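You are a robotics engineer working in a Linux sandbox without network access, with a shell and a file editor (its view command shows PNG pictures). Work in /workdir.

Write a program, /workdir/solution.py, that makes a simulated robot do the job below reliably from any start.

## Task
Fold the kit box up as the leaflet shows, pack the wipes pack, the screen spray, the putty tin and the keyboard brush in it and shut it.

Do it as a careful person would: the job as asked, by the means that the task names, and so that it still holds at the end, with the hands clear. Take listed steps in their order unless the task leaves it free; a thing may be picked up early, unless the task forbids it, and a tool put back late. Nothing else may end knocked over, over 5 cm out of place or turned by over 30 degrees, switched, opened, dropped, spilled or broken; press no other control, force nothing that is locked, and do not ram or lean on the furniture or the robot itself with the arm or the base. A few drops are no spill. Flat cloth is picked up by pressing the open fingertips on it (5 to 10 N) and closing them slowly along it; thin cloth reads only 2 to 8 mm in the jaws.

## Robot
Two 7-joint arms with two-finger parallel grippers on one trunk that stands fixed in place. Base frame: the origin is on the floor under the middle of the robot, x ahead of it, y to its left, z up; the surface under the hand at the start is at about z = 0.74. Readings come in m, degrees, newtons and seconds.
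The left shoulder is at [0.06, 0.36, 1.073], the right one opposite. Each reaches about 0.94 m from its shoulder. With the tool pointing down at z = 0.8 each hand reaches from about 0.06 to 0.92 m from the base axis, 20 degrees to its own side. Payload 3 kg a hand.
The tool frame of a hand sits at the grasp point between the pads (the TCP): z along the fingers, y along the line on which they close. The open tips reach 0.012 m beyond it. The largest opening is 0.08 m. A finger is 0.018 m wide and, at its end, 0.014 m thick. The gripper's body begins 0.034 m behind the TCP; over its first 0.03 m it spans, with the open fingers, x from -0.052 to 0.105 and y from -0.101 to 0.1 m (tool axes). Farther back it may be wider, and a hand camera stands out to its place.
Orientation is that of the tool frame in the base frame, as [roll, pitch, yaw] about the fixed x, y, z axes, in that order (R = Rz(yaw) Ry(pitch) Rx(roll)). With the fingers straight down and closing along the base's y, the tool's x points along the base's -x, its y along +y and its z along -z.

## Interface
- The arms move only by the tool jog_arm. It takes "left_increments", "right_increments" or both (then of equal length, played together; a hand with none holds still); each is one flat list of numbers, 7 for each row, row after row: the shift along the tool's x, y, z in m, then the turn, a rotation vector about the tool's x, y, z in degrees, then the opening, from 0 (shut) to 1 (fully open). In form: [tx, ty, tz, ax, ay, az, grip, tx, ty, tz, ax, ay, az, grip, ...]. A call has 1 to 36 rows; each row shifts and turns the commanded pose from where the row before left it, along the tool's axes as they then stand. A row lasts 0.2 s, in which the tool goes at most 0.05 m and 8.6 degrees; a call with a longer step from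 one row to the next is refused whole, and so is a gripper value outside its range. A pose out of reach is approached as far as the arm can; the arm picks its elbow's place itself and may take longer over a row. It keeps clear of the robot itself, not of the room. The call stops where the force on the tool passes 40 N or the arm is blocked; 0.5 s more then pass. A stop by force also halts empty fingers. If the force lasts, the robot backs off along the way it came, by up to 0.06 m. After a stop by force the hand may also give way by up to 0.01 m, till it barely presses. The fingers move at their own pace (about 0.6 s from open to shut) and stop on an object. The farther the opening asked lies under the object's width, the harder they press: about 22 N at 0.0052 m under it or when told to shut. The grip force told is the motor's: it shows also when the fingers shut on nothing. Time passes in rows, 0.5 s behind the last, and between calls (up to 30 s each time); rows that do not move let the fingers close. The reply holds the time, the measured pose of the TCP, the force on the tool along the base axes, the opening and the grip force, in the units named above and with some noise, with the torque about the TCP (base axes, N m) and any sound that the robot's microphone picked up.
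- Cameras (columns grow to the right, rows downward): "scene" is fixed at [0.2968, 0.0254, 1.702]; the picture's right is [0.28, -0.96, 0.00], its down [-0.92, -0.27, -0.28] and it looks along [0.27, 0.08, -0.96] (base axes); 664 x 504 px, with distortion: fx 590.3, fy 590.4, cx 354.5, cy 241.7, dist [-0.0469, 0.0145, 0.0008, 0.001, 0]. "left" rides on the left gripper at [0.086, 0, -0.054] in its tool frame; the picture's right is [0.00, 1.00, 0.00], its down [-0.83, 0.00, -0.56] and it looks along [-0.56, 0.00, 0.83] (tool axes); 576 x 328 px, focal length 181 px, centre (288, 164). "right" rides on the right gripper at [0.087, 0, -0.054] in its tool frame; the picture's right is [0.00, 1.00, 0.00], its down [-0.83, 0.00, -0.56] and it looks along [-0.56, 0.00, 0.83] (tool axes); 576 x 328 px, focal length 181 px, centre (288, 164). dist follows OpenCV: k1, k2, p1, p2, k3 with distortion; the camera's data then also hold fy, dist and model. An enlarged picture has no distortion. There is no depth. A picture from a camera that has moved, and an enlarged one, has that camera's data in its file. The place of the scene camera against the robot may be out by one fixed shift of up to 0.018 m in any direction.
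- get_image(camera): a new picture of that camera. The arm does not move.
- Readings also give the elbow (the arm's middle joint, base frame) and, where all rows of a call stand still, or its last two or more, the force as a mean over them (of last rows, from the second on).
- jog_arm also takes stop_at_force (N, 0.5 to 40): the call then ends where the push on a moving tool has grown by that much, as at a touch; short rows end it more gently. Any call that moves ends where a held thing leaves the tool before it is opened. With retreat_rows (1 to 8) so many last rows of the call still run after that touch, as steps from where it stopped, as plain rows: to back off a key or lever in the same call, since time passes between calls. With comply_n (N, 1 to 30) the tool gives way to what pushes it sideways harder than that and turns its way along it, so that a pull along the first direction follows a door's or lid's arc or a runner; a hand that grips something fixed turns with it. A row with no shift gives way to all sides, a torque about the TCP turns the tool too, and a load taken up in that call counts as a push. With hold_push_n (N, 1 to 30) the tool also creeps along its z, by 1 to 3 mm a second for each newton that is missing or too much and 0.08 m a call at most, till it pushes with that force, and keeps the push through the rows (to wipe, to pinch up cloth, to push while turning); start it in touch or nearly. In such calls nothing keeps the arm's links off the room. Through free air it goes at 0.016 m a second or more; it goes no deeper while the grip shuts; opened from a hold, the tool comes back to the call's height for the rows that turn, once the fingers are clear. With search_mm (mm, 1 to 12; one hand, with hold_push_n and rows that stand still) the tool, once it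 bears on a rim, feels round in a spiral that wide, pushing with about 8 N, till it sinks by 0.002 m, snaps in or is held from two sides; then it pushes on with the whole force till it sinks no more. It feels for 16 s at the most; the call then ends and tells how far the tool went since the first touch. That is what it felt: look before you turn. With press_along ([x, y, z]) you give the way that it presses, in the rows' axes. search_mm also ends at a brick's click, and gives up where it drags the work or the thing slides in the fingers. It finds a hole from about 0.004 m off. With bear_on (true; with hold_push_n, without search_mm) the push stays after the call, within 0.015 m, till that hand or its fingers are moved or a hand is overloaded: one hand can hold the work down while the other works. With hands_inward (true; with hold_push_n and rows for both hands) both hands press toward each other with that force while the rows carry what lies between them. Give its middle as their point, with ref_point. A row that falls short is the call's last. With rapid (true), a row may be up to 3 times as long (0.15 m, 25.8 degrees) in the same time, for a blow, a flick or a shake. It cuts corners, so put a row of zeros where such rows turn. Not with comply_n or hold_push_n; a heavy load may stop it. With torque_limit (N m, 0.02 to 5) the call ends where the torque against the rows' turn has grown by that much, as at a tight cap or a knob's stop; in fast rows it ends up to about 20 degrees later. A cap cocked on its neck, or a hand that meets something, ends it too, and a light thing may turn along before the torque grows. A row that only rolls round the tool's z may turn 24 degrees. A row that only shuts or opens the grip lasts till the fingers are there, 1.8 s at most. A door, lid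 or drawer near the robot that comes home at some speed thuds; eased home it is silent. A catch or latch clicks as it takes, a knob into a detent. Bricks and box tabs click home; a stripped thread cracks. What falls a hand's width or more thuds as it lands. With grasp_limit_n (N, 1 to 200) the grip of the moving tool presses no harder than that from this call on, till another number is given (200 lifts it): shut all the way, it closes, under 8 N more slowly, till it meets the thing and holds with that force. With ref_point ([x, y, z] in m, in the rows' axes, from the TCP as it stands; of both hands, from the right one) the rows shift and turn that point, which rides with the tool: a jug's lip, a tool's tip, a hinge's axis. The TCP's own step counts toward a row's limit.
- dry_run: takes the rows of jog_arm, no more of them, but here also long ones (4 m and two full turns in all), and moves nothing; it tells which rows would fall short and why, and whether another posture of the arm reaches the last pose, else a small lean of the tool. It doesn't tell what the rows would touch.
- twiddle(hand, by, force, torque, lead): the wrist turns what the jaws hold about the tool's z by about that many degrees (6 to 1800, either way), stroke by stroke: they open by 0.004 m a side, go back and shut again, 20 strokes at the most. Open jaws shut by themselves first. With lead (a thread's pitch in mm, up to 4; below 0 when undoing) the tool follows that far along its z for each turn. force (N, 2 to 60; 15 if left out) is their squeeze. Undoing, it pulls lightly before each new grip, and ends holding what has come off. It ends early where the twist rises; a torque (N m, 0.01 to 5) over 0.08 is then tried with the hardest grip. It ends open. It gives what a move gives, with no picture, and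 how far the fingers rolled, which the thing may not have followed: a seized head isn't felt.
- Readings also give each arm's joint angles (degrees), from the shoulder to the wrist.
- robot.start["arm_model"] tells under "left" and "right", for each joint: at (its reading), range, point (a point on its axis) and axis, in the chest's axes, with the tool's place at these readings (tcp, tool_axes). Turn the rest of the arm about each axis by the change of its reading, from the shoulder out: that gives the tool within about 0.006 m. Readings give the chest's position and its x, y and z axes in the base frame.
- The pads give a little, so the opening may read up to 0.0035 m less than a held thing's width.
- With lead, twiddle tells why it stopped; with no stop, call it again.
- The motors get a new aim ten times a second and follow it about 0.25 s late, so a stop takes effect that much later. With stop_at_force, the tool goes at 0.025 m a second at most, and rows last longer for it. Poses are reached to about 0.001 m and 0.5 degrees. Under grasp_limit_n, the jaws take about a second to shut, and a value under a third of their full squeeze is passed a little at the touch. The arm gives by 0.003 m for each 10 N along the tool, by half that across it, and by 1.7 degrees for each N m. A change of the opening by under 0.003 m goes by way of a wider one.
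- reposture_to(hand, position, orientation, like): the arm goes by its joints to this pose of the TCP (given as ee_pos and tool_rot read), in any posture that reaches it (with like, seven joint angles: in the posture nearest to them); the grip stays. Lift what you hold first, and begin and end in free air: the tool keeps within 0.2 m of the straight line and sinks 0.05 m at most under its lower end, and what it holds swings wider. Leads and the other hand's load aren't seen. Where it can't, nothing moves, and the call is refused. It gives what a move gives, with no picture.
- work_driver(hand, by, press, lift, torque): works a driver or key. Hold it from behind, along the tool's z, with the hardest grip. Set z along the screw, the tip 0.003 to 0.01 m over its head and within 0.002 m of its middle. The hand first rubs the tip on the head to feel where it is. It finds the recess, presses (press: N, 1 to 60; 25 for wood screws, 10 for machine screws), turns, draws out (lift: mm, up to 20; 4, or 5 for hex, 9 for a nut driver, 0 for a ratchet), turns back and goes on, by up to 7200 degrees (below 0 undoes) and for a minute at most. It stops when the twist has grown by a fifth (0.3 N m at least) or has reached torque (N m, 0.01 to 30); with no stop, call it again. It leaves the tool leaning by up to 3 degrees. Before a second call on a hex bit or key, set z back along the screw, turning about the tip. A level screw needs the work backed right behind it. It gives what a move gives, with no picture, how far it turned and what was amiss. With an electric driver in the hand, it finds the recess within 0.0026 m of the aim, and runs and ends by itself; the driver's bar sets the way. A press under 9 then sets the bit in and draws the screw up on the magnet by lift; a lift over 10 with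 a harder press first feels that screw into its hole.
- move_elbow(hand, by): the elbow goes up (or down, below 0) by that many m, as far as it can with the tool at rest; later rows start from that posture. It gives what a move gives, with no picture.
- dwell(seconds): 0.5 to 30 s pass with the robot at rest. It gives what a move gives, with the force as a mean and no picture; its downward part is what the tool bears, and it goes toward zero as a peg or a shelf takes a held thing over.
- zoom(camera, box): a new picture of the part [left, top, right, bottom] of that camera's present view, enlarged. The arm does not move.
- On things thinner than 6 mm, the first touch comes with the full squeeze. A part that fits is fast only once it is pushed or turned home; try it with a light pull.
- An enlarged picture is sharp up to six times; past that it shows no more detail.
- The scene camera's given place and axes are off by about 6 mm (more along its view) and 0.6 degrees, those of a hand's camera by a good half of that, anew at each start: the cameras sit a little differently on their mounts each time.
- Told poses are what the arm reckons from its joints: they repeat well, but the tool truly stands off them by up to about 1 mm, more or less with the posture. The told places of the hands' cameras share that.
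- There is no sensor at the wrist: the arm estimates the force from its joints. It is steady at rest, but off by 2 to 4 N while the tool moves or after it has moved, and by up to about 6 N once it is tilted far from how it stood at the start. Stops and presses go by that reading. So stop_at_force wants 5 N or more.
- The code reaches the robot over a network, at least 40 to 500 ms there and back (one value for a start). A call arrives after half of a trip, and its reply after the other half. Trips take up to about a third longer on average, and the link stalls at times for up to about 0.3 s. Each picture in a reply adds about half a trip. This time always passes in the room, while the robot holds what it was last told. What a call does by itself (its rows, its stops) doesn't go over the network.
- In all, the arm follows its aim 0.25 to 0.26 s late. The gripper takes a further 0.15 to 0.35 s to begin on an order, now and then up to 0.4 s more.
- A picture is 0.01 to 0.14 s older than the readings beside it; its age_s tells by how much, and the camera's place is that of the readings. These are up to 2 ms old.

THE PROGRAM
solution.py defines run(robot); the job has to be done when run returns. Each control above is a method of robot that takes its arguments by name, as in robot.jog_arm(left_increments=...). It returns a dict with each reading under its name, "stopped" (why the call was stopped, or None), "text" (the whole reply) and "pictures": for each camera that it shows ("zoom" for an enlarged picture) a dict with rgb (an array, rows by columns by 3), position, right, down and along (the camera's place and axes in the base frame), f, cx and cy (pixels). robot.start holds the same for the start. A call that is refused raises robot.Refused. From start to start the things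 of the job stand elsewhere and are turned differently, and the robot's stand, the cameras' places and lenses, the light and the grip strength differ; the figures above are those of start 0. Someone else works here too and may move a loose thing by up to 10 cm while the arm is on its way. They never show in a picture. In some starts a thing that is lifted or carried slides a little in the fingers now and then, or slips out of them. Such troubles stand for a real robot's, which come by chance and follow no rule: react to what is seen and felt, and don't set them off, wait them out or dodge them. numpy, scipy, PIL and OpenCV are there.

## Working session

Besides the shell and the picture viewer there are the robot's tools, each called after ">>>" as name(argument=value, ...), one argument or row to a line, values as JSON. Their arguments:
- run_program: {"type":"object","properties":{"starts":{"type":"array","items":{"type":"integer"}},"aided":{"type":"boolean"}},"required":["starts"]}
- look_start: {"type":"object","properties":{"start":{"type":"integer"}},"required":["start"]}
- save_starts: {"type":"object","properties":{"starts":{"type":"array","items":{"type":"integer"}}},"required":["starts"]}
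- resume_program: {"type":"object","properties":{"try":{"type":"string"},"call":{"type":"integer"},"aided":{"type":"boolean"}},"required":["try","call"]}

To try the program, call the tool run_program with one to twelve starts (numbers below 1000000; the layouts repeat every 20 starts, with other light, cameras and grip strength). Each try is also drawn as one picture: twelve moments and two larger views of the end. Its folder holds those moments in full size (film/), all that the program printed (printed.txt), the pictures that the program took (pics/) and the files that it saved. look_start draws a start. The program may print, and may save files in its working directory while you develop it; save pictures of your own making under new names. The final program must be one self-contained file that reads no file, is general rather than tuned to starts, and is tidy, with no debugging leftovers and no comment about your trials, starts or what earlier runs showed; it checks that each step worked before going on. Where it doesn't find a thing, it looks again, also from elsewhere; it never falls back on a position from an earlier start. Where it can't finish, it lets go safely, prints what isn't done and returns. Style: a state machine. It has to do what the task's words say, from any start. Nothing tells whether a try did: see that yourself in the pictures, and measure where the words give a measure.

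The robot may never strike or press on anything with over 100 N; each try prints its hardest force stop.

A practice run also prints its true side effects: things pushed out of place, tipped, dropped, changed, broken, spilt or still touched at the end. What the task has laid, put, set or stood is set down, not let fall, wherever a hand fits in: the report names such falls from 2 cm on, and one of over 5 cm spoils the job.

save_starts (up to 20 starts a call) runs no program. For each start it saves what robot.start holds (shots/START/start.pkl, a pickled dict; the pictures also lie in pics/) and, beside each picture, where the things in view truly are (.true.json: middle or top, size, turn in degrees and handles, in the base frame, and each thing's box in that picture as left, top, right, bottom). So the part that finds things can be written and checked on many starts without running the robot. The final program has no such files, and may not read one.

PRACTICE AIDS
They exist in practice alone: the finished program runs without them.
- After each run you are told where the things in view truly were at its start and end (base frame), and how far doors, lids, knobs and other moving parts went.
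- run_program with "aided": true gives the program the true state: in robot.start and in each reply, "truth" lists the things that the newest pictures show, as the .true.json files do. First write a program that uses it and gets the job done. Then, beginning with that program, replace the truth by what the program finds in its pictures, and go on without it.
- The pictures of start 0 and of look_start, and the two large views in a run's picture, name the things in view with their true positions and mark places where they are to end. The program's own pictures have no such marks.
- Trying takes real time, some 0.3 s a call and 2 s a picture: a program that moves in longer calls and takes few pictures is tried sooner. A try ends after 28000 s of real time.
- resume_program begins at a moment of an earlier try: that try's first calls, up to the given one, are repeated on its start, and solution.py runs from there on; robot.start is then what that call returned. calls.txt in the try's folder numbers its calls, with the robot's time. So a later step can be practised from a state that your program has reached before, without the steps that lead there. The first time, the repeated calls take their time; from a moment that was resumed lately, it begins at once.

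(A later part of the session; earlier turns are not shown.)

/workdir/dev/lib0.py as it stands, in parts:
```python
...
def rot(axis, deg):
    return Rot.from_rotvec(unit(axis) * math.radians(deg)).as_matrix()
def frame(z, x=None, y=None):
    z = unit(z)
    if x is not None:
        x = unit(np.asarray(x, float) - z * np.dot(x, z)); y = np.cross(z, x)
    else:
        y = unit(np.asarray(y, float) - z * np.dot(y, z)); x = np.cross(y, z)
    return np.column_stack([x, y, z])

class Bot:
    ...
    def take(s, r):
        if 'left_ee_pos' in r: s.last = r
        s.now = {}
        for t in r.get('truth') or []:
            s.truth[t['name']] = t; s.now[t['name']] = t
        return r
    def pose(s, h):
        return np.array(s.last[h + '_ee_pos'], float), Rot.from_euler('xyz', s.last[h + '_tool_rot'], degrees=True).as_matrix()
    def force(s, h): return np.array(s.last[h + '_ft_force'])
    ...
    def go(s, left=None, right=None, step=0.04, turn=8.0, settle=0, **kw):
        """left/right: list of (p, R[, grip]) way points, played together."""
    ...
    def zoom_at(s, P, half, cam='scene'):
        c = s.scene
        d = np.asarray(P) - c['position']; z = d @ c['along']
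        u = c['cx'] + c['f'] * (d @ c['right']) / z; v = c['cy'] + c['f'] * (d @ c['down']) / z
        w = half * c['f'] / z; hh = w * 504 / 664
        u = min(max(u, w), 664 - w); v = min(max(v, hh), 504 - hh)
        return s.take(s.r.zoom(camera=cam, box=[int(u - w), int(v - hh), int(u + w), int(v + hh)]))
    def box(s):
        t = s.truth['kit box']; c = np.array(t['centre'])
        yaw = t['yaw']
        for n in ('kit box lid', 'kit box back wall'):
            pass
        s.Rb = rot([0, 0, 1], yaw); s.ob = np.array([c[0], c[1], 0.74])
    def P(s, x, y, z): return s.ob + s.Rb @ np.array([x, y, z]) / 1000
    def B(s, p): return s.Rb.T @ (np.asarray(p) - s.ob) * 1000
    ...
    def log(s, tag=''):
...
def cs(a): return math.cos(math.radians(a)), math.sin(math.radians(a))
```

```bash
cd /workdir; ls; ls dev runs tmp; cat dev/lib0.py; echo ------; cat dev/e5.py; echo -----; cat runs/016_start1/printed.txt
```

```text
dev
pics
runs
shots
solution.py
start0
tmp
dev:
e1.py
e2.py
e3.py
e4.py
e5.py
lib0.py

runs:
002_start1
003_start1
004_start1
005_start1
006_start1
007_start1
008_start1
009_start1
010_start1
011_start1
012_start1
013_start1
014_start1
015_start1
016_start1

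tmp:
a.png
b.png
geo.py
m0.png
m1.png
m2.png
m3.png
mont.py
import json, math
import numpy as np
from scipy.spatial.transform import Rotation as Rot
np.set_printoptions(precision=1, suppress=True, linewidth=200)
HANDS = ('left', 'right')

def unit(v):
    v = np.asarray(v, float); return v / np.linalg.norm(v)
def rot(axis, deg):
    return Rot.from_rotvec(unit(axis) * math.radians(deg)).as_matrix()
def frame(z, x=None, y=None):
    z = unit(z)
    if x is not None:
        x = unit(np.asarray(x, float) - z * np.dot(x, z)); y = np.cross(z, x)
    else:
        y = unit(np.asarray(y, float) - z * np.dot(y, z)); x = np.cross(y, z)
    return np.column_stack([x, y, z])

class Bot:
    def __init__(s, robot):
        s.r = robot; s.last = robot.start; s.truth = {}
        s.take(robot.start)
        s.cmd = {h: s.pose(h) for h in HANDS}
        s.grip = {h: min(1.0, s.last[h + '_width'] / 0.08) for h in HANDS}
        for h in HANDS:
            if s.grip[h] < 0.06: s.grip[h] = 0.0
    def take(s, r):
        if 'left_ee_pos' in r: s.last = r
        s.now = {}
        for t in r.get('truth') or []:
            s.truth[t['name']] = t; s.now[t['name']] = t
        return r
    def pose(s, h):
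        return np.array(s.last[h + '_ee_pos'], float), Rot.from_euler('xyz', s.last[h + '_tool_rot'], degrees=True).as_matrix()
    def force(s, h): return np.array(s.last[h + '_ft_force'])
    def sync(s, h): s.cmd[h] = s.pose(h)
    def go(s, left=None, right=None, step=0.04, turn=8.0, settle=0, **kw):
        """left/right: list of (p, R[, grip]) way points, played together."""
        way = {h: w for h, w in (('left', left), ('right', right)) if w is not None}
        way = {h: ([w] if isinstance(w, tuple) else list(w)) for h, w in way.items()}
        n = max(len(w) for w in way.values())
        poses = {h: [] for h in way}
        cur = {h: (*s.cmd[h], s.grip[h]) for h in way}
        for i in range(n):
            nxt = {}; k = 1
            for h, w in way.items():
                t = w[min(i, len(w) - 1)]
                p = cur[h][0] if t[0] is None else np.asarray(t[0], float)
                R = cur[h][1] if t[1] is None else t[1]
                g = t[2] if len(t) > 2 else cur[h][2]
                rv = Rot.from_matrix(cur[h][1].T @ R).as_rotvec()
                nxt[h] = (p, R, g, rv)
                k = max(k, math.ceil(np.linalg.norm(p - cur[h][0]) / step - 1e-6), math.ceil(math.degrees(np.linalg.norm(rv)) / turn - 1e-6))
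            for h in way:
                p, R, g, rv = nxt[h]
                for j in range(1, k + 1):
                    poses[h].append((cur[h][0] + (p - cur[h][0]) * j / k, cur[h][1] @ Rot.from_rotvec(rv * j / k).as_matrix(), g))
                cur[h] = (p, R, g)
        for h in way: poses[h] += [poses[h][-1]] * settle
        N = len(next(iter(poses.values())))
        for a in range(0, N, 36):
            args = {}
            for h in way:
                p0, R0 = s.cmd[h]; rows = []
                for p, R, g in poses[h][a:a + 36]:
                    rows += [*(R0.T @ (p - p0)), *np.degrees(Rot.from_matrix(R0.T @ R).as_rotvec()), g]
                    p0, R0 = p, R
                args[h + '_increments'] = [float(v) for v in rows]
                s.cmd[h] = (p0, R0); s.grip[h] = g
            r = s.take(s.r.jog_arm(**args, **kw))
            extra = [l for l in r['text'].split('\n') if not l.startswith(('t:', 'left_', 'right_', 'chest', 'left joints', 'right joints'))]
            extra = [l[:160] for l in extra if 'changed by as much as was asked' not in l and not l.startswith('stops so far')]
            if extra: print('   !', extra)
            if r['stopped'] or 'hold_push_n' in kw or 'comply_n' in kw:
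                for h in way: s.sync(h)
            if r['stopped']: break
        return r
    def zoom_at(s, P, half, cam='scene'):
        c = s.scene
        d = np.asarray(P) - c['position']; z = d @ c['along']
        u = c['cx'] + c['f'] * (d @ c['right']) / z; v = c['cy'] + c['f'] * (d @ c['down']) / z
        w = half * c['f'] / z; hh = w * 504 / 664
        u = min(max(u, w), 664 - w); v = min(max(v, hh), 504 - hh)
        return s.take(s.r.zoom(camera=cam, box=[int(u - w), int(v - hh), int(u + w), int(v + hh)]))
    def box(s):
        t = s.truth['kit box']; c = np.array(t['centre'])
        yaw = t['yaw']
        for n in ('kit box lid', 'kit box back wall'):
            pass
        s.Rb = rot([0, 0, 1], yaw); s.ob = np.array([c[0], c[1], 0.74])
    def P(s, x, y, z): return s.ob + s.Rb @ np.array([x, y, z]) / 1000
    def B(s, p): return s.Rb.T @ (np.asarray(p) - s.ob) * 1000
    def F(s, z, x=None, y=None): return s.Rb @ frame(z, x, y)
    def log(s, tag=''):
        out = f"{tag} t={s.last['t']:.0f}"
        for h in HANDS:
            out += f" | {h[0].upper()} {s.B(s.pose(h)[0])} F{s.Rb.T @ s.force(h)} w{s.last[h + '_width'] * 1000:.0f}"
        short = lambda n: ''.join(w[0] for w in n.split()[2:]) if n not in ('kit box lid flap',) else 'flap'
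        out += ' | ' + ' '.join(f"{short(n)}={t['now']:.0f}" for n, t in sorted(s.now.items()) if 'now' in t and abs(t['now']) > 0.4)
        if 'kit box' in s.now:
            t = s.now['kit box']; out += f" box{s.B(t['centre'])} yaw{t['yaw']:.0f} tilt{t['tilt']}"
        print(out)
def cs(a): return math.cos(math.radians(a)), math.sin(math.radians(a))
------
def run(robot):
    b = Bot(robot); b.scene = robot.start['pictures']['scene']; b.box()
    b.zoom_at(b.P(0, 0, 0), 0.14)
    c, s_ = cs(33)
    RH = b.F([0, -s_, -c], x=[0, 1, 0])
    for sg in (-1, 1):
        name = 'kit box left side' if sg < 0 else 'kit box right side'
        ang = lambda: b.now[name]['now']
        Y = -25; W = 40; E = W / 2 + 10
        def toe(x, z, beta=0, psi=0, lift=0):
            """x: distance of the leading toe from the middle, z: height of the lower toe"""
            R = rot([0, 0, 1], psi) @ rot([1, 0, 0], math.degrees(math.asin(lift / 2 / E))) @ rot([0, 1, 0], sg * beta) @ frame([0, 0, -1], x=[-1, 0, 0])
            T = np.array([R @ [8.6 * sg, e, 12] for e in (-E, E)])
            return (b.P(sg * (x - (sg * T[:, 0]).min()), Y, z - T[:, 2].min()), b.Rb @ R, W / 80)
        b.go(left=[(b.P(0, 120, 150), RH, 1), (b.P(-sg * 10, 35, 21), RH, 1)], right=[(b.P(sg * 100, -60, 150), None, W / 80), toe(140, 100)], settle=2)
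        psi = 5 * sg
        b.go(left=(b.P(-sg * 10, 35, 5), RH), step=0.001, stop_at_force=5)
        b.go(left=[(None, None)] * 8, hold_push_n=20, bear_on=True, press_along=list(RH.T @ [0, 0, -1]))
        r = b.go(right=toe(133, 3, 0, psi)); print(r['left_joint angles'], r['right_joint angles'])
        b.take(robot.zoom(camera='right', box=[100, 0, 476, 214])); b.log('ready')
        if name not in b.now: b.zoom_at(b.P(sg * 100, 0, 0), 0.08)
        b.go(right=toe(133, -5, 0, psi), step=0.001, stop_at_force=5)
        z0 = b.B(b.pose('right')[0])[2] - 12 + 0.1
        b.go(right=toe(131, z0, 0, psi), settle=2); f0 = b.Rb.T @ b.force('right'); b.log('up')
        dx = 7.0; dz = 0.0
        def step(tag, th, z, beta, psi, lift, F):
            nonlocal dx, dz
            x = 78.8 + 49.5 * cs(th)[0]
            if beta: x -= max(0, 49.5 * cs(th)[1] - z) * math.tan(math.radians(beta))
            want = toe(x, z0 + z, beta, psi, lift)
            b.go(right=toe(x - dx, z0 + z + dz, beta, psi, lift), step=0.002, turn=3, settle=2); b.log(tag)
            dz += 0.8 * (want[0][2] - b.pose('right')[0][2]) * 1000
            if F: dx += 0.5 * (F - sg * (b.Rb.T @ b.force('right') - f0)[0])
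        step('press', 0, 0, 0, psi, 0, 9)
        step('press', 0, 0, 0, psi, 0, 9)
        step('lift', 7, 0, 0, psi, 6.5, 9)
        step('swap', 7, 0, 0, -psi, 6.5, 9)
        step('level', 7, 0, 0, -psi, 0, 9)
        step('square', 7, 0, 0, 0, 0, 9)
        step('a10', 10, 3, 10, 0, 0, 9)
        step('a15', 15, 6, 20, 0, 0, 9)
        step('a22', 22, 9, 22, 0, 0, 8)
        step('a35', 35, 14, 22, 0, 0, 0)
        step('a45', 45, 18, 22, 0, 0, 0)
        b.go(right=toe(145, 15, 15), step=0.005, settle=2); b.log('back')
        b.go(right=toe(145, 100, 0), left=(b.P(-sg * 10, 35, 30), RH), settle=2); b.log('off')
-----
[6.5, 40.1, 19.4, 116.9, 52.8, 25.1, -124.1] [38.0, 32.3, 8.1, 128.4, -12.1, 20.4, 67.0]
ready t=11 | L [ 9.8 35.  17.6] F[-4.6 -0.6 20.5] w80 | R [-145.1  -24.7   16.3] F[-0.8  0.5  0.5] w40 |  box[0. 0. 1.] yaw-6 tilt0
up t=16 | L [ 9.9 34.9 17.6] F[-4.4 -0.5 19.5] w80 | R [-141.4  -24.9   12.5] F[0.4 0.9 0.5] w40 |  box[0. 0. 1.] yaw-6 tilt0
press t=18 | L [12.4 35.1 17.5] F[ 0.3 -0.2 19.8] w80 | R [-135.5  -24.9   12.6] F[-6.7 -1.2  2.2] w40 |  box[3.  0.3 1. ] yaw-6 tilt0
press t=19 | L [12.5 35.2 17.5] F[ 0.4 -0.3 19.2] w80 | R [-135.4  -24.7   12.5] F[-7.7 -2.4  4.4] w39 |  box[3.  0.3 1. ] yaw-6 tilt0
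lift t=21 | L [12.8 35.2 17.5] F[ 0.4 -0.7 18.8] w80 | R [-134.9  -25.9   15.5] F[-9.9 -1.3  3. ] w40 | ls=7 box[4.  0.4 1. ] yaw-6 tilt0
swap t=23 | L [13.2 35.4 17.4] F[ 0.6 -1.  20.9] w80 | R [-134.6  -26.1   15.7] F[-9.5 -1.9  4.4] w41 | ls=1 box[4.  0.4 1. ] yaw-6 tilt0
level t=25 | L [13.2 35.4 17.4] F[ 1.3 -0.9 21.1] w80 | R [-134.6  -24.8   12.3] F[-8.   0.2  4.6] w40 | ls=0 box[4.  0.4 1. ] yaw-6 tilt0
square t=27 | L [13.5 35.4 17.4] F[ 2.1 -1.1 21.1] w80 | R [-132.2  -24.4   12.3] F[-8.4 -2.   5.2] w40 | ls=0 box[4.  0.4 1. ] yaw-6 tilt0
a10 t=29 | L [13.8 35.5 17.6] F[ 3.6 -1.  20.4] w80 | R [-133.3  -24.1   13.6] F[-8.9 -1.5  4.6] w40 | ls=4 box[5.  0.5 1. ] yaw-6 tilt0
a15 t=31 | L [14.7 35.7 17.6] F[ 6.2 -2.5 19.2] w79 | R [-132.6  -24.3   14.8] F[-8.1 -1.1  4.6] w40 | ls=8 box[6.9 1.7 1. ] yaw-5 tilt0
a22 t=33 | L [15.6 35.8 17.7] F[ 8.7 -2.6 19.2] w79 | R [-130.9  -24.4   15.2] F[-13.3  -2.6  -0.7] w40 | ls=10 box[7.9 1.8 1. ] yaw-5 tilt0
a35 t=35 | L [16.3 36.5 17.7] F[10.5 -2.  19.8] w78 | R [-127.3  -24.3   22.2] F[-13.8  -0.7  -0.7] w40 | ls=19 box[9.8 2.  1. ] yaw-4 tilt0
a45 t=37 | L [17.7 37.2 17.6] F[12.6 -1.8 18.9] w78 | R [-121.4  -23.5   27.3] F[-17.9  -3.1   3.7] w39 | ls=28 box[11.7  3.2  1. ] yaw-4 tilt0
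back t=40 | L [15.2 36.7 17.8] F[ 6.5  0.9 20.9] w78 | R [-156.3  -24.8   23.9] F[0.6 0.3 0.2] w40 | ls=9 box[9.7 3.  1. ] yaw-4 tilt0
off t=42 | L [ 9.9 34.4 20. ] F[1.2 0.5 0. ] w80 | R [-153.9  -25.2  112. ] F[-0.4 -0.3  1.3] w40 | ls=9 box[6.8 2.7 1. ] yaw-4 tilt0
   ! ['stopped in row 13 (left hand): the force on the tool passed its limit at 40 N (the readings are from after the stop); the commanded pose is now the measured one']
[5.8, 38.3, 20.6, 120.5, 54.9, 23.3, -125.9] [11.3, 62.7, 25.2, 73.2, -29.5, 50.3, 44.2]
ready t=51 | L [-8.6 38.  17.5] F[-2.5  0.  19.6] w80 | R [143.6 -25.   15.5] F[-0.8 -0.5  0.3] w40 | ls=9 box[6.9 1.7 1. ] yaw-4 tilt0
up t=55 | L [-8.5 38.  17.5] F[-2.5 -0.3 20.5] w80 | R [142.6 -25.3  15.2] F[ 1.6 -1.2  2.2] w40 | ls=9 box[6.9 1.7 1. ] yaw-4 tilt0
press t=57 | L [-8.5 38.  17.5] F[-2.3 -0.5 20.6] w80 | R [133.2 -25.   15.1] F[ 1.  -0.8  1. ] w40 | ls=9 box[6.9 1.7 1. ] yaw-4 tilt0
press t=59 | L [-8.5 38.  17.5] F[-2.1 -0.8 20.6] w80 | R [128.9 -24.6  15.2] F[ 0.7 -0.7  0.5] w40 | ls=9 box[6.9 1.7 1. ] yaw-4 tilt0
lift t=61 | L [-8.5 38.  17.5] F[-2.2 -0.8 20.8] w80 | R [123.3 -24.5  18.6] F[ 1.3 -1.   0.3] w40 | ls=9 box[6.9 1.7 1. ] yaw-4 tilt0
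swap t=63 | L [-8.4 37.9 17.5] F[-2.3 -0.8 20.8] w80 | R [118.3 -25.3  18.4] F[ 0.3 -0.4  2.6] w40 | ls=9 box[6.9 1.7 1. ] yaw-4 tilt0
level t=65 | L [-8.4 37.9 17.5] F[-2.3 -0.7 20.3] w80 | R [113.1 -25.4  15.4] F[-0.4 -0.4  0.2] w40 | ls=9 box[6.9 1.7 1. ] yaw-4 tilt0
square t=67 | L [-8.5 37.9 17.5] F[-3.  -0.2 20.1] w80 | R [107.8 -25.6  15.3] F[5.6 1.9 0.6] w40 | ls=9 box[6.9 1.7 1. ] yaw-4 tilt0
a10 t=70 | L [-8.5 37.8 17.5] F[-1.7 -0.8 19.3] w80 | R [102.8 -25.2  16.7] F[-0.8 -0.1  0.4] w40 | ls=9 box[6.9 1.7 1. ] yaw-4 tilt0
a15 t=72 | L [-8.4 37.8 17.5] F[-1.8 -0.8 18.8] w80 | R [ 97.5 -24.9  17.2] F[-1.2  0.9  1.7] w40 | ls=9 box[6.9 1.7 1. ] yaw-4 tilt0
a22 t=75 | L [-8.9 37.7 17.6] F[-4.4 -1.2 19. ] w79 | R [ 91.  -26.2  18.5] F[ 7.9  1.1 -2.4] w40 | ls=9 box[6.9 1.7 1. ] yaw-4 tilt0
a35 t=77 | L [-11.1  36.5  18.9] F[-10.9  -2.5  19.5] w79 | R [ 85.7 -28.1  24. ] F[16.9  2.6 -8.1] w40 | ls=9 box[4.9 1.5 1. ] yaw-4 tilt0
a45 t=79 | L [-13.1  35.6  19.8] F[-17.6  -2.5  21. ] w79 | R [ 81.  -29.9  27.9] F[ 22.8   2.9 -12.3] w40 | ls=9 box[3.  0.3 1. ] yaw-4 tilt0
back t=84 | L [-9.2 37.  17.6] F[-5.3 -2.1 20.8] w80 | R [156.9 -25.3  23.8] F[-0.4 -1.   0.6] w40 | ls=9 box[6.  0.6 1. ] yaw-4 tilt0
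off t=87 | L [-10.2  34.6  22.8] F[ 0.6 -1.8 -0.7] w80 | R [154.4 -25.5 111.6] F[-1.1  0.1  0.4] w40 | ls=9 box[6.  0.6 1. ] yaw-4 tilt0
```

View /workdir/start0/pics/000_scene.png

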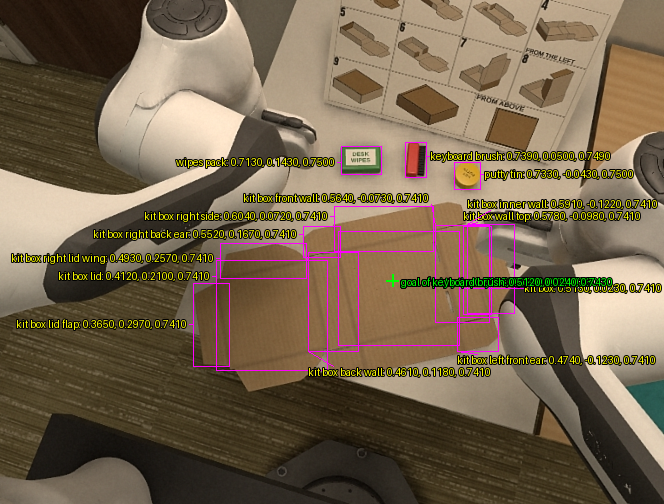

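```bash
cd /workdir; cat >> dev/lib0.py <<'EOF'
DOWN = frame([0, 0, -1], x=[-1, 0, 0])
def Rx(a): return rot([1, 0, 0], a)
def Ry(a): return rot([0, 1, 0], a)
def Rz(a): return rot([0, 0, 1], a)
def at(b, pt, R, tp=(0, 0, 12), w=None):
    p = b.P(*(np.asarray(pt, float) - R @ np.asarray(tp, float)))
    return (p, b.Rb @ R) if w is None else (p, b.Rb @ R, w / 80)
def press(b, h, F, d=(0, 0, -1), n=4):
    """plain position push along d until the force has grown by F"""
    d = np.asarray(d, float); f0 = -b.force(h) @ d
    for i in range(n + 4):
        f = -b.force(h) @ d - f0
        if abs(f - F) < max(1.5, 0.12 * F): break
        s = min(0.006, (F - f) * 0.0003 + (0.002 if f < 2 else 0))
        b.go(**{h: (b.cmd[h][0] + d * s, None)}, step=0.002, settle=2)
    return f
def shift(b, h, v): return (b.cmd[h][0] + b.Rb @ np.asarray(v, float) / 1000, None)
def joints(b): print('   J', b.last['left_joint angles'], b.last['right_joint angles'])
EOF
cat > dev/e6.py <<'EOF'
def run(robot):
    b = Bot(robot); b.scene = robot.start['pictures']['scene']; b.box()
    b.zoom_at(b.P(0, 0, 0), 0.14)
    Y = 15
    # far wall pinned by R, near edge lifted by L
    RH = Ry(20) @ DOWN
    b.go(left=[at(b, (-138, 60, 150), DOWN, (-8.6, 0, 12), 60), at(b, (-134, Y, 4), DOWN, (-8.6, 0, 12))],
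         right=[at(b, (100, -20, 150), RH, (-8.6, 0, 12), 80), at(b, (103, Y, 6), RH, (-8.6, 0, 12))], settle=2)
    joints(b); b.log('ready')
    press(b, 'right', 18); press(b, 'left', 4); b.log('down')
    z0 = b.B(b.pose('left')[0])[2] - 12
    pre = 7
    def arc(a): return at(b, (78.8 - (207 - pre) * cs(a)[0], Y, z0 + (207 - pre) * cs(a)[1]), DOWN, (-8.6, 0, 12))
    b.go(left=arc(0), step=0.003, settle=2); b.log('push')
    for aa in ((3, 6, 10), (15, 20, 25), (30, 35, 40, 45, 50)):
        b.go(left=[arc(a) for a in aa], step=0.02, settle=1); b.log(f'a{aa[-1]}')
    joints(b)
    pre = 0
    b.go(left=[arc(a) for a in (45, 40, 35, 30, 25)], step=0.02, settle=1); b.log('back')
    pre = -15
    b.go(left=[arc(25)], step=0.02, settle=1); b.log('free')
    b.go(right=[shift(b, 'right', (0, 0, 10)), shift(b, 'right', (8, 0, 30)), shift(b, 'right', (20, 0, 60))], step=0.005, settle=1); b.log('off')
EOF
cat dev/lib0.py dev/e6.py > solution.py; python3 -c "
import pickle;s=pickle.load(open('shots/1/start.pkl','rb'));import pprint;pprint.pprint(s['arm_model'],width=200)"
```

```text
{'left': {'at': [4.76, -0.28, 2.24, 123.78, 0.01, 56.49, 7.04],
          'axis': [[0.0, 0.0, -1.0], [0.083, 0.9966, 0.0], [0.0048, -0.0004, -1.0], [0.1218, 0.9926, 0.0002], [-0.8276, 0.1015, 0.552], [0.1217, 0.9926, 0.0001], [0.0, -0.0001, 1.0]],
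          'point': [[0.06, 0.36, 0.0], [0.06, 0.36, 0.0], [0.0585, 0.3601, 0.316], [0.1404, 0.3501, 0.3164], [0.5034, 0.3056, 0.1732], [0.5034, 0.3056, 0.1732], [0.5907, 0.2948, 0.0662]],
          'range': [[-164.0, 164.0], [-99.0, 99.0], [-164.0, 164.0], [6.0, 174.0], [-164.0, 164.0], [-33.0, 179.0], [-209.0, 119.0]],
          'slides': [False, False, False, False, False, False, False],
          'tcp': [0.5907, 0.2949, -0.0338],
          'tool_axes': [[-1.0, -0.0008, 0.0], [-0.0008, 1.0, 0.0001], [0.0, 0.0001, -1.0]]},
 'right': {'at': [17.86, 0.15, 7.05, 127.05, -0.05, 52.83, 24.93],
           'axis': [[0.0, 0.0, 1.0], [-0.3067, 0.9518, 0.0], [0.0025, 0.0008, 1.0], [-0.4212, 0.907, 0.0003], [0.7224, 0.3356, -0.6046], [-0.4216, 0.9068, -0.0004], [-0.0003, -0.0006, -1.0]],
           'point': [[0.06, -0.36, 0.0], [0.06, -0.36, 0.0], [0.0608, -0.3597, 0.316], [0.1356, -0.325, 0.3158], [0.4583, -0.1751, 0.1493], [0.4583, -0.1751, 0.1493], [0.538, -0.1381, 0.0423]],
           'range': [[-164.0, 164.0], [-99.0, 99.0], [-164.0, 164.0], [6.0, 174.0], [-164.0, 164.0], [-33.0, 179.0], [-209.0, 119.0]],
           'slides': [False, False, False, False, False, False, False],
           'tcp': [0.538, -0.1381, -0.0577],
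           'tool_axes': [[-1.0, -0.0002, 0.0003], [-0.0002, 1.0, -0.0006], [-0.0003, -0.0006, -1.0]]}}
```

>>> run_program(
  starts=[1],
  aided=true,
)

```text
start 1: the program ran to its end; ended at 28 s after 15 calls; force stops 1, the hardest at 40 N; side effects: none; picture: runs/017_start1/film.png
truly, at the start (base frame, m): kit box middle [0.563, 0.041, 0.741], turned -6.0 degrees; wipes pack middle [0.794, 0.116, 0.75], turned 81.0 degrees; kit box inside top [0.563, 0.043, 0.743], turned -6.0 degrees; screen spray middle [0.781, 0.29, 0.75], turned 24.0 degrees; putty tin middle [0.743, -0.104, 0.75], turned -140.0 degrees; keyboard brush middle [0.803, -0.006, 0.749], turned -148.0 degrees; kit box inner wall middle [0.546, -0.122, 0.741], turned to 0.0 degrees (shut 90.0, open 0.0); kit box wall top middle [0.549, -0.095, 0.741], turned to -0.0 degrees (shut 90.0, open 0.0); kit box front wall middle [0.552, -0.067, 0.741], turned to -0.0 degrees (shut 90.0, open 0.0); kit box left front ear middle [0.449, -0.057, 0.741], turned to -0.0 degrees (shut 90.0, open 0.0); kit box lid middle [0.586, 0.252, 0.741], turned to 0.0 degrees (shut 90.0, open 0.0); kit box lid flap middle [0.596, 0.351, 0.741], turned to 0.0 degrees (shut 90.0, open 0.0); kit box right front ear middle [0.655, -0.079, 0.741], turned to -0.0 degrees (shut 90.0, open 0.0); kit box right lid wing middle [0.679, 0.246, 0.741], turned to 0.0 degrees (shut 90.0, open 0.0); kit box left lid wing middle [0.493, 0.265, 0.741], turned to 0.0 degrees (shut 90.0, open 0.0); kit box back wall middle [0.575, 0.149, 0.741], turned to -0.0 degrees (shut 90.0, open 0.0)
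truly, at the end (base frame, m): kit box middle [0.565, 0.042, 0.742], turned -6.0 degrees; wipes pack middle [0.794, 0.116, 0.75], turned 81.0 degrees; kit box inside top [0.565, 0.044, 0.743], turned -6.0 degrees; screen spray middle [0.781, 0.29, 0.75], turned 24.0 degrees; putty tin middle [0.743, -0.104, 0.75], turned -140.0 degrees; keyboard brush middle [0.803, -0.006, 0.749], turned -148.0 degrees; kit box right side middle [0.668, 0.031, 0.741], turned to -0.0 degrees (shut 90.0, open 0.0); kit box left side middle [0.462, 0.053, 0.742], turned to -0.0 degrees (shut 90.0, open 0.0); kit box right back ear middle [0.679, 0.139, 0.742], turned to 0.1 degrees (shut 90.0, open 0.0); kit box left back ear middle [0.473, 0.161, 0.742], turned to 0.0 degrees (shut 90.0, open 0.0); kit box right front ear middle [0.657, -0.078, 0.742], turned to 0.1 degrees (shut 90.0, open 0.0); kit box left front ear middle [0.451, -0.056, 0.741], turned to 0.0 degrees (shut 90.0, open 0.0); kit box back wall middle [0.576, 0.15, 0.742], turned to -0.0 degrees (shut 90.0, open 0.0); kit box front wall middle [0.554, -0.066, 0.742], turned to 0.0 degrees (shut 90.0, open 0.0); kit box wall top middle [0.551, -0.094, 0.742], turned to -0.0 degrees (shut 90.0, open 0.0); kit box right lid wing middle [0.68, 0.247, 0.742], turned to 0.0 degrees (shut 90.0, open 0.0)
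truly, parts that move: kit box inner wall turns from 90 (shut) to 0 (open) degrees: 0 at the start, 0 to 0 on the way, 0 at the end; kit box wall top turns from 90 (shut) to 0 (open) degrees: -0 at the start, -0 to -0 on the way, -0 at the end; kit box front wall turns from 90 (shut) to 0 (open) degrees: -0 at the start, -0 to -0 on the way, 0 at the end; kit box left front ear turns from 90 (shut) to 0 (open) degrees: -0 at the start, -0 to -0 on the way, 0 at the end; kit box lid turns from 90 (shut) to 0 (open) degrees: 0 at the start, 0 to 0 on the way, 0 at the end; kit box lid flap turns from 90 (shut) to 0 (open) degrees: 0 at the start, 0 to 0 on the way, 0 at the end; kit box right front ear turns from 90 (shut) to 0 (open) degrees: -0 at the start, -0 to 0.1 on the way, 0.1 at the end; kit box right lid wing turns from 90 (shut) to 0 (open) degrees: 0 at the start, 0 to 0 on the way, 0 at the end
   J [26.9, 26.6, 8.5, 141.1, -17.4, 13.2, 45.7] [26.4, 70.0, 8.7, 51.2, 3.8, 75.2, 35.1]
ready t=4 | L [-142.8   15.1   16.2] F[ 0.4 -0.5  1.1] w60 | R [98.8 14.6 20.1] F[-0.1 -0.7 -0.4] w80 |  box[0. 0. 1.] yaw-6 tilt0
down t=14 | L [-143.    14.1   12.1] F[-2.7 -1.   4.9] w60 | R [100.   15.3  17. ] F[-4.4 -3.8 16. ] w80 |  box[1.9 1.2 1. ] yaw-6 tilt0
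   ! ['stopped in row 3 (left hand): the force on the tool passed its limit at 40 N (the readings are from after the stop); the commanded pose is now the measured one']
push t=15 | L [-139.8   14.2   12.4] F[-0.7 -1.2  0. ] w60 | R [100.   15.4  17.4] F[0.5 0.3 0.8] w80 |  box[1.9 1.2 1. ] yaw-6 tilt0
a10 t=17 | L [-126.7   15.2   46.8] F[-0.6 -0.7  0.9] w60 | R [100.   15.3  17.4] F[0.1 0.5 1.3] w80 |  box[1.9 1.2 1. ] yaw-6 tilt0
a25 t=19 | L [-110.9   14.6   96.1] F[-0.4 -0.5 -2.3] w60 | R [99.9 15.3 17.4] F[0.1 0.3 0.5] w80 |  box[1.9 1.2 1. ] yaw-6 tilt0
   ! ['left hand out of reach, approached as far as the arm can: row 4 (row 4: the arm would meet the other arm; short by 0.003 m and 0.0 degrees)']
a50 t=20 | L [-73.   14.9 150.5] F[-2.1 -1.1  0. ] w60 | R [99.9 15.3 17.4] F[-0.3 -0.   0.1] w80 |  box[1.9 1.2 1. ] yaw-6 tilt0
   J [17.9, 12.8, 16.3, 132.5, -6.1, 35.4, 32.9] [26.7, 70.8, 8.5, 50.1, 3.6, 75.3, 35.3]
back t=22 | L [-132.2   15.2   84.6] F[ 0.1 -0.7  1.7] w60 | R [100.   15.3  17.4] F[-0.2  0.5  0.4] w80 |  box[1.9 1.2 1. ] yaw-6 tilt0
free t=24 | L [-145.4   15.1   91.2] F[ 1.4 -1.9 -1. ] w60 | R [100.1  15.4  17.3] F[-1.   0.1  2.6] w80 |  box[1.9 1.2 1. ] yaw-6 tilt0
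off t=28 | L [-145.3   15.2   91. ] F[ 0.1 -1.3 -0.7] w60 | R [119.3  15.6  76.7] F[ 1.  -0.8 -0.1] w80 |  box[1.9 1.2 2. ] yaw-6 tilt0
```

```bash
cd /workdir; python3 - <<'EOF'
s=open('dev/e6.py').read()
s=s.replace("""    press(b, 'right', 18); press(b, 'left', 4); b.log('down')
    z0 = b.B(b.pose('left')[0])[2] - 12
""","""    press(b, 'left', 4); z0 = b.B(b.pose('left')[0])[2] - 12 + 0.2
    b.go(left=at(b, (-132, Y, z0), DOWN, (-8.6, 0, 12)), step=0.002, settle=2)
    press(b, 'right', 18); b.log('down'); b.box()
""").replace("z0 + (207 - pre) * cs(a)[1]), DOWN,","z0 + (207 - pre) * cs(a)[1]), Ry(-min(a,30) / 3) @ DOWN,").replace("step=0.003, settle=2); b.log('push')","step=0.002, settle=2); b.log('push')")
open('dev/e6.py','w').write(s)
EOF
cat dev/lib0.py dev/e6.py > solution.py
```

```text
(no output)
```

>>> run_program(
  starts=[1],
  aided=true,
)

```text
start 1: the program ran to its end; ended at 34 s after 18 calls; force stops 0; side effects: none; picture: runs/018_start1/film.png
truly, at the start (base frame, m): kit box middle [0.563, 0.041, 0.741], turned -6.0 degrees; wipes pack middle [0.794, 0.116, 0.75], turned 81.0 degrees; kit box inside top [0.563, 0.043, 0.743], turned -6.0 degrees; screen spray middle [0.781, 0.29, 0.75], turned 24.0 degrees; putty tin middle [0.743, -0.104, 0.75], turned -140.0 degrees; keyboard brush middle [0.803, -0.006, 0.749], turned -148.0 degrees; kit box inner wall middle [0.546, -0.122, 0.741], turned to 0.0 degrees (shut 90.0, open 0.0); kit box wall top middle [0.549, -0.095, 0.741], turned to -0.0 degrees (shut 90.0, open 0.0); kit box front wall middle [0.552, -0.067, 0.741], turned to -0.0 degrees (shut 90.0, open 0.0); kit box left front ear middle [0.449, -0.057, 0.741], turned to -0.0 degrees (shut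 90.0, open 0.0); kit box lid middle [0.586, 0.252, 0.741], turned to 0.0 degrees (shut 90.0, open 0.0); kit box lid flap middle [0.596, 0.351, 0.741], turned to 0.0 degrees (shut 90.0, open 0.0); kit box right front ear middle [0.655, -0.079, 0.741], turned to -0.0 degrees (shut 90.0, open 0.0); kit box right lid wing middle [0.679, 0.246, 0.741], turned to 0.0 degrees (shut 90.0, open 0.0); kit box left lid wing middle [0.493, 0.265, 0.741], turned to 0.0 degrees (shut 90.0, open 0.0); kit box back wall middle [0.575, 0.149, 0.741], turned to -0.0 degrees (shut 90.0, open 0.0)
truly, at the end (base frame, m): kit box middle [0.563, 0.042, 0.741], turned -6.0 degrees; wipes pack middle [0.794, 0.116, 0.75], turned 81.0 degrees; kit box inside top [0.564, 0.044, 0.743], turned -6.0 degrees; screen spray middle [0.781, 0.29, 0.75], turned 24.0 degrees; putty tin middle [0.743, -0.104, 0.75], turned -140.0 degrees; keyboard brush middle [0.803, -0.006, 0.749], turned -148.0 degrees; kit box right side middle [0.666, 0.031, 0.746], turned to 10.1 degrees (shut 90.0, open 0.0); kit box left side middle [0.46, 0.054, 0.742], turned to 0.7 degrees (shut 90.0, open 0.0); kit box right back ear middle [0.678, 0.138, 0.746], turned to 0.2 degrees (shut 90.0, open 0.0); kit box right front ear middle [0.653, -0.078, 0.746], turned to 0.2 degrees (shut 90.0, open 0.0); kit box left back ear middle [0.473, 0.162, 0.742], turned to -0.0 degrees (shut 90.0, open 0.0); kit box left front ear middle [0.448, -0.055, 0.742], turned to -0.0 degrees (shut 90.0, open 0.0); kit box back wall middle [0.576, 0.151, 0.742], turned to 0.3 degrees (shut 90.0, open 0.0); kit box front wall middle [0.551, -0.066, 0.742], turned to 0.2 degrees (shut 90.0, open 0.0); kit box wall top middle [0.548,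 -0.093, 0.742], turned to -0.0 degrees (shut 90.0, open 0.0); kit box right lid wing middle [0.681, 0.246, 0.742], turned to 1.4 degrees (shut 90.0, open 0.0)
truly, parts that move: kit box inner wall turns from 90 (shut) to 0 (open) degrees: 0 at the start, 0 to 0 on the way, 0 at the end; kit box wall top turns from 90 (shut) to 0 (open) degrees: -0 at the start, -0 to -0 on the way, -0 at the end; kit box front wall turns from 90 (shut) to 0 (open) degrees: -0 at the start, -0 to 1.1 on the way, 0.2 at the end; kit box left front ear turns from 90 (shut) to 0 (open) degrees: -0 at the start, -0.1 to -0 on the way, -0 at the end; kit box lid turns from 90 (shut) to 0 (open) degrees: 0 at the start, 0 to 0 on the way, 0 at the end; kit box lid flap turns from 90 (shut) to 0 (open) degrees: 0 at the start, 0 to 0 on the way, 0 at the end; kit box right front ear turns from 90 (shut) to 0 (open) degrees: -0 at the start, -0 to 0.2 on the way, 0.2 at the end; kit box right lid wing turns from 90 (shut) to 0 (open) degrees: 0 at the start, 0 to 4.5 on the way, 1.4 at the end
   J [26.9, 26.6, 8.5, 141.1, -17.4, 13.2, 45.7] [26.4, 70.0, 8.7, 51.2, 3.8, 75.2, 35.1]
ready t=4 | L [-142.8   15.1   16.2] F[ 0.4 -0.5  1.1] w60 | R [98.8 14.6 20.1] F[-0.1 -0.7 -0.4] w80 |  box[0. 0. 1.] yaw-6 tilt0
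down t=18 | L [-141.    14.4   13.6] F[ 0. -1.  0.] w60 | R [100.   15.4  17. ] F[-6.  -3.1 17. ] w80 |  box[0.9 1.1 1. ] yaw-6 tilt0
push t=21 | L [-133.4   14.7   13.1] F[-11.8  -2.    2.3] w60 | R [101.8  14.2  17.2] F[ 2.6 -0.6 13. ] w80 |  box[3.  0.3 1. ] yaw-6 tilt0
a10 t=23 | L [-130.6   15.    46.2] F[-9.1  0.5 -1. ] w60 | R [102.1  14.2  17.2] F[ 3.5 -0.3 13.1] w80 | bw=3 fw=1 ls=3 rlw=0 rs=8 box[ 4.   0.4 13. ] yaw-6 tilt9
a25 t=24 | L [-116.6   14.6   96.2] F[-8.  -0.2  0.9] w60 | R [102.2  14.2  17.3] F[ 4.2 -0.1 13.3] w80 | bw=6 fw=1 ls=8 rlw=2 rs=22 box[10.   0.1 31. ] yaw-6 tilt22
a50 t=26 | L [-62.7  14.5 167.4] F[-9.8  0.4  7.1] w60 | R [102.4  14.4  17.2] F[ 4.9 -0.2 12.9] w80 | bw=16 fw=1 ls=14 rlw=4 rs=45 box[28.2 -0.1 58. ] yaw-6 tilt46
   J [25.7, 9.6, 8.2, 136.2, -13.3, 26.3, 38.8] [26.7, 71.3, 8.4, 49.1, 3.4, 75.3, 35.0]
back t=28 | L [-119.3   15.2   99.2] F[ 0.8 -0.9  0.4] w60 | R [101.9  14.4  17.1] F[ 3.9 -1.2 13.8] w80 | bw=1 ls=1 rlw=1 rs=3 box[3.  0.3 5. ] yaw-6 tilt3
free t=30 | L [-132.9   15.1  105.8] F[ 0.1 -0.1 -0.8] w60 | R [101.9  14.4  17.1] F[ 3.4 -1.  13.9] w80 | bw=1 ls=1 rlw=1 rs=3 box[3.  0.3 5. ] yaw-6 tilt3
off t=34 | L [-132.7   15.2  105.6] F[ 0.2 -1.3  0.9] w60 | R [117.6  13.8  67.9] F[-0.2 -0.2  0.1] w80 | ls=1 rlw=1 rs=10 box[-1.  -0.1  1. ] yaw-6 tilt0
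```

```bash
cd /workdir; cat > dev/e6.py <<'EOF'
def run(robot):
    b = Bot(robot); b.scene = robot.start['pictures']['scene']; b.box()
    b.zoom_at(b.P(0, 0, 0), 0.14)
    Y = 15
    RH = Ry(20) @ DOWN
    b.go(left=[at(b, (-138, 60, 150), DOWN, (-8.6, 0, 12), 60), at(b, (-134, Y, 4), DOWN, (-8.6, 0, 12))],
         right=[at(b, (100, -20, 150), RH, (-8.6, 0, 12), 80), at(b, (103, Y, 6), RH, (-8.6, 0, 12))], settle=2)
    press(b, 'left', 4); z0 = b.B(b.pose('left')[0])[2] - 12 + 0.2
    b.go(left=at(b, (-132, Y, z0), DOWN, (-8.6, 0, 12)), step=0.002, settle=2)
    press(b, 'right', 18); b.box()
    pre = 7
    def arc(a): return at(b, (78.8 - (207 - pre) * cs(a)[0], Y, z0 + (207 - pre) * cs(a)[1]), Ry(-min(a,30) / 3) @ DOWN, (-8.6, 0, 12))
    b.go(left=arc(0), step=0.002, settle=2)
    b.go(left=[arc(a) for a in (3, 6, 10, 15, 20, 25, 30, 35, 40, 45, 50)], step=0.02, settle=1); b.log('a50')
    b.go(left=[arc(a) for a in (45, 40, 35, 30)], step=0.01, settle=1); b.log('a30')
    b.go(right=[shift(b, 'right', (0, 0, 10)), shift(b, 'right', (8, 0, 30)), shift(b, 'right', (20, 0, 60))], step=0.005, settle=1); b.log('off')
    b.go(left=[at(b, (-150, Y, 60), DOWN, (-8.6, 0, 12))], step=0.01, settle=1); b.log('free')
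    b.take(robot.dwell(seconds=10)); b.log('10s'); b.box()
    # near wall pinned by L, far edge lifted by R
    th = b.now['kit box right side']['now']
    ex, ez = 157.6 + 49.5 * cs(th)[0], 49.5 * cs(th)[1]; L = math.hypot(ex, ez); a0 = math.degrees(math.atan2(ez, ex))
    b.go(left=[at(b, (-98, Y, 30), DOWN, w=80), at(b, (-98, Y, 6), DOWN)], right=[at(b, (ex - 70, Y, 60), Ry(10) @ DOWN, (8.6, 0, 12), 60), at(b, (ex - 72, Y, 4), Ry(10) @ DOWN, (8.6, 0, 12))], settle=2)
    press(b, 'left', 18); b.log('down'); b.box()
    def arc2(a, pre=5):
        return at(b, (-78.8 + (L - pre) * cs(a + a0)[0], Y, 4 - ez + (L - pre) * cs(a + a0)[1]), Ry(10) @ DOWN, (8.6, 0, 12))
    b.go(right=arc2(0), step=0.002, settle=2); b.log('push')
    b.go(right=[arc2(a) for a in (3, 6, 10, 15, 20)], step=0.02, settle=1); b.log('a20')
    b.go(right=[arc2(a, 8) for a in (25, 30, 35, 40, 45)], step=0.02, settle=1); b.log('a45'); joints(b)
    b.take(robot.dwell(seconds=5)); b.log('5s')
    b.go(right=[arc2(a, 8) for a in (40, 35, 30, 25)], step=0.01, settle=1); b.log('a25')
    b.go(left=[shift(b, 'left', (0, 0, 10)), shift(b, 'left', (-8, 0, 30)), shift(b, 'left', (-20, 0, 60))], step=0.005, settle=1); b.log('off')
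    b.go(right=[at(b, (150, Y, 60), Ry(10) @ DOWN, (8.6, 0, 12))], step=0.01, settle=1); b.log('free')
EOF
cat dev/lib0.py dev/e6.py > solution.py
```

```text
(no output)
```

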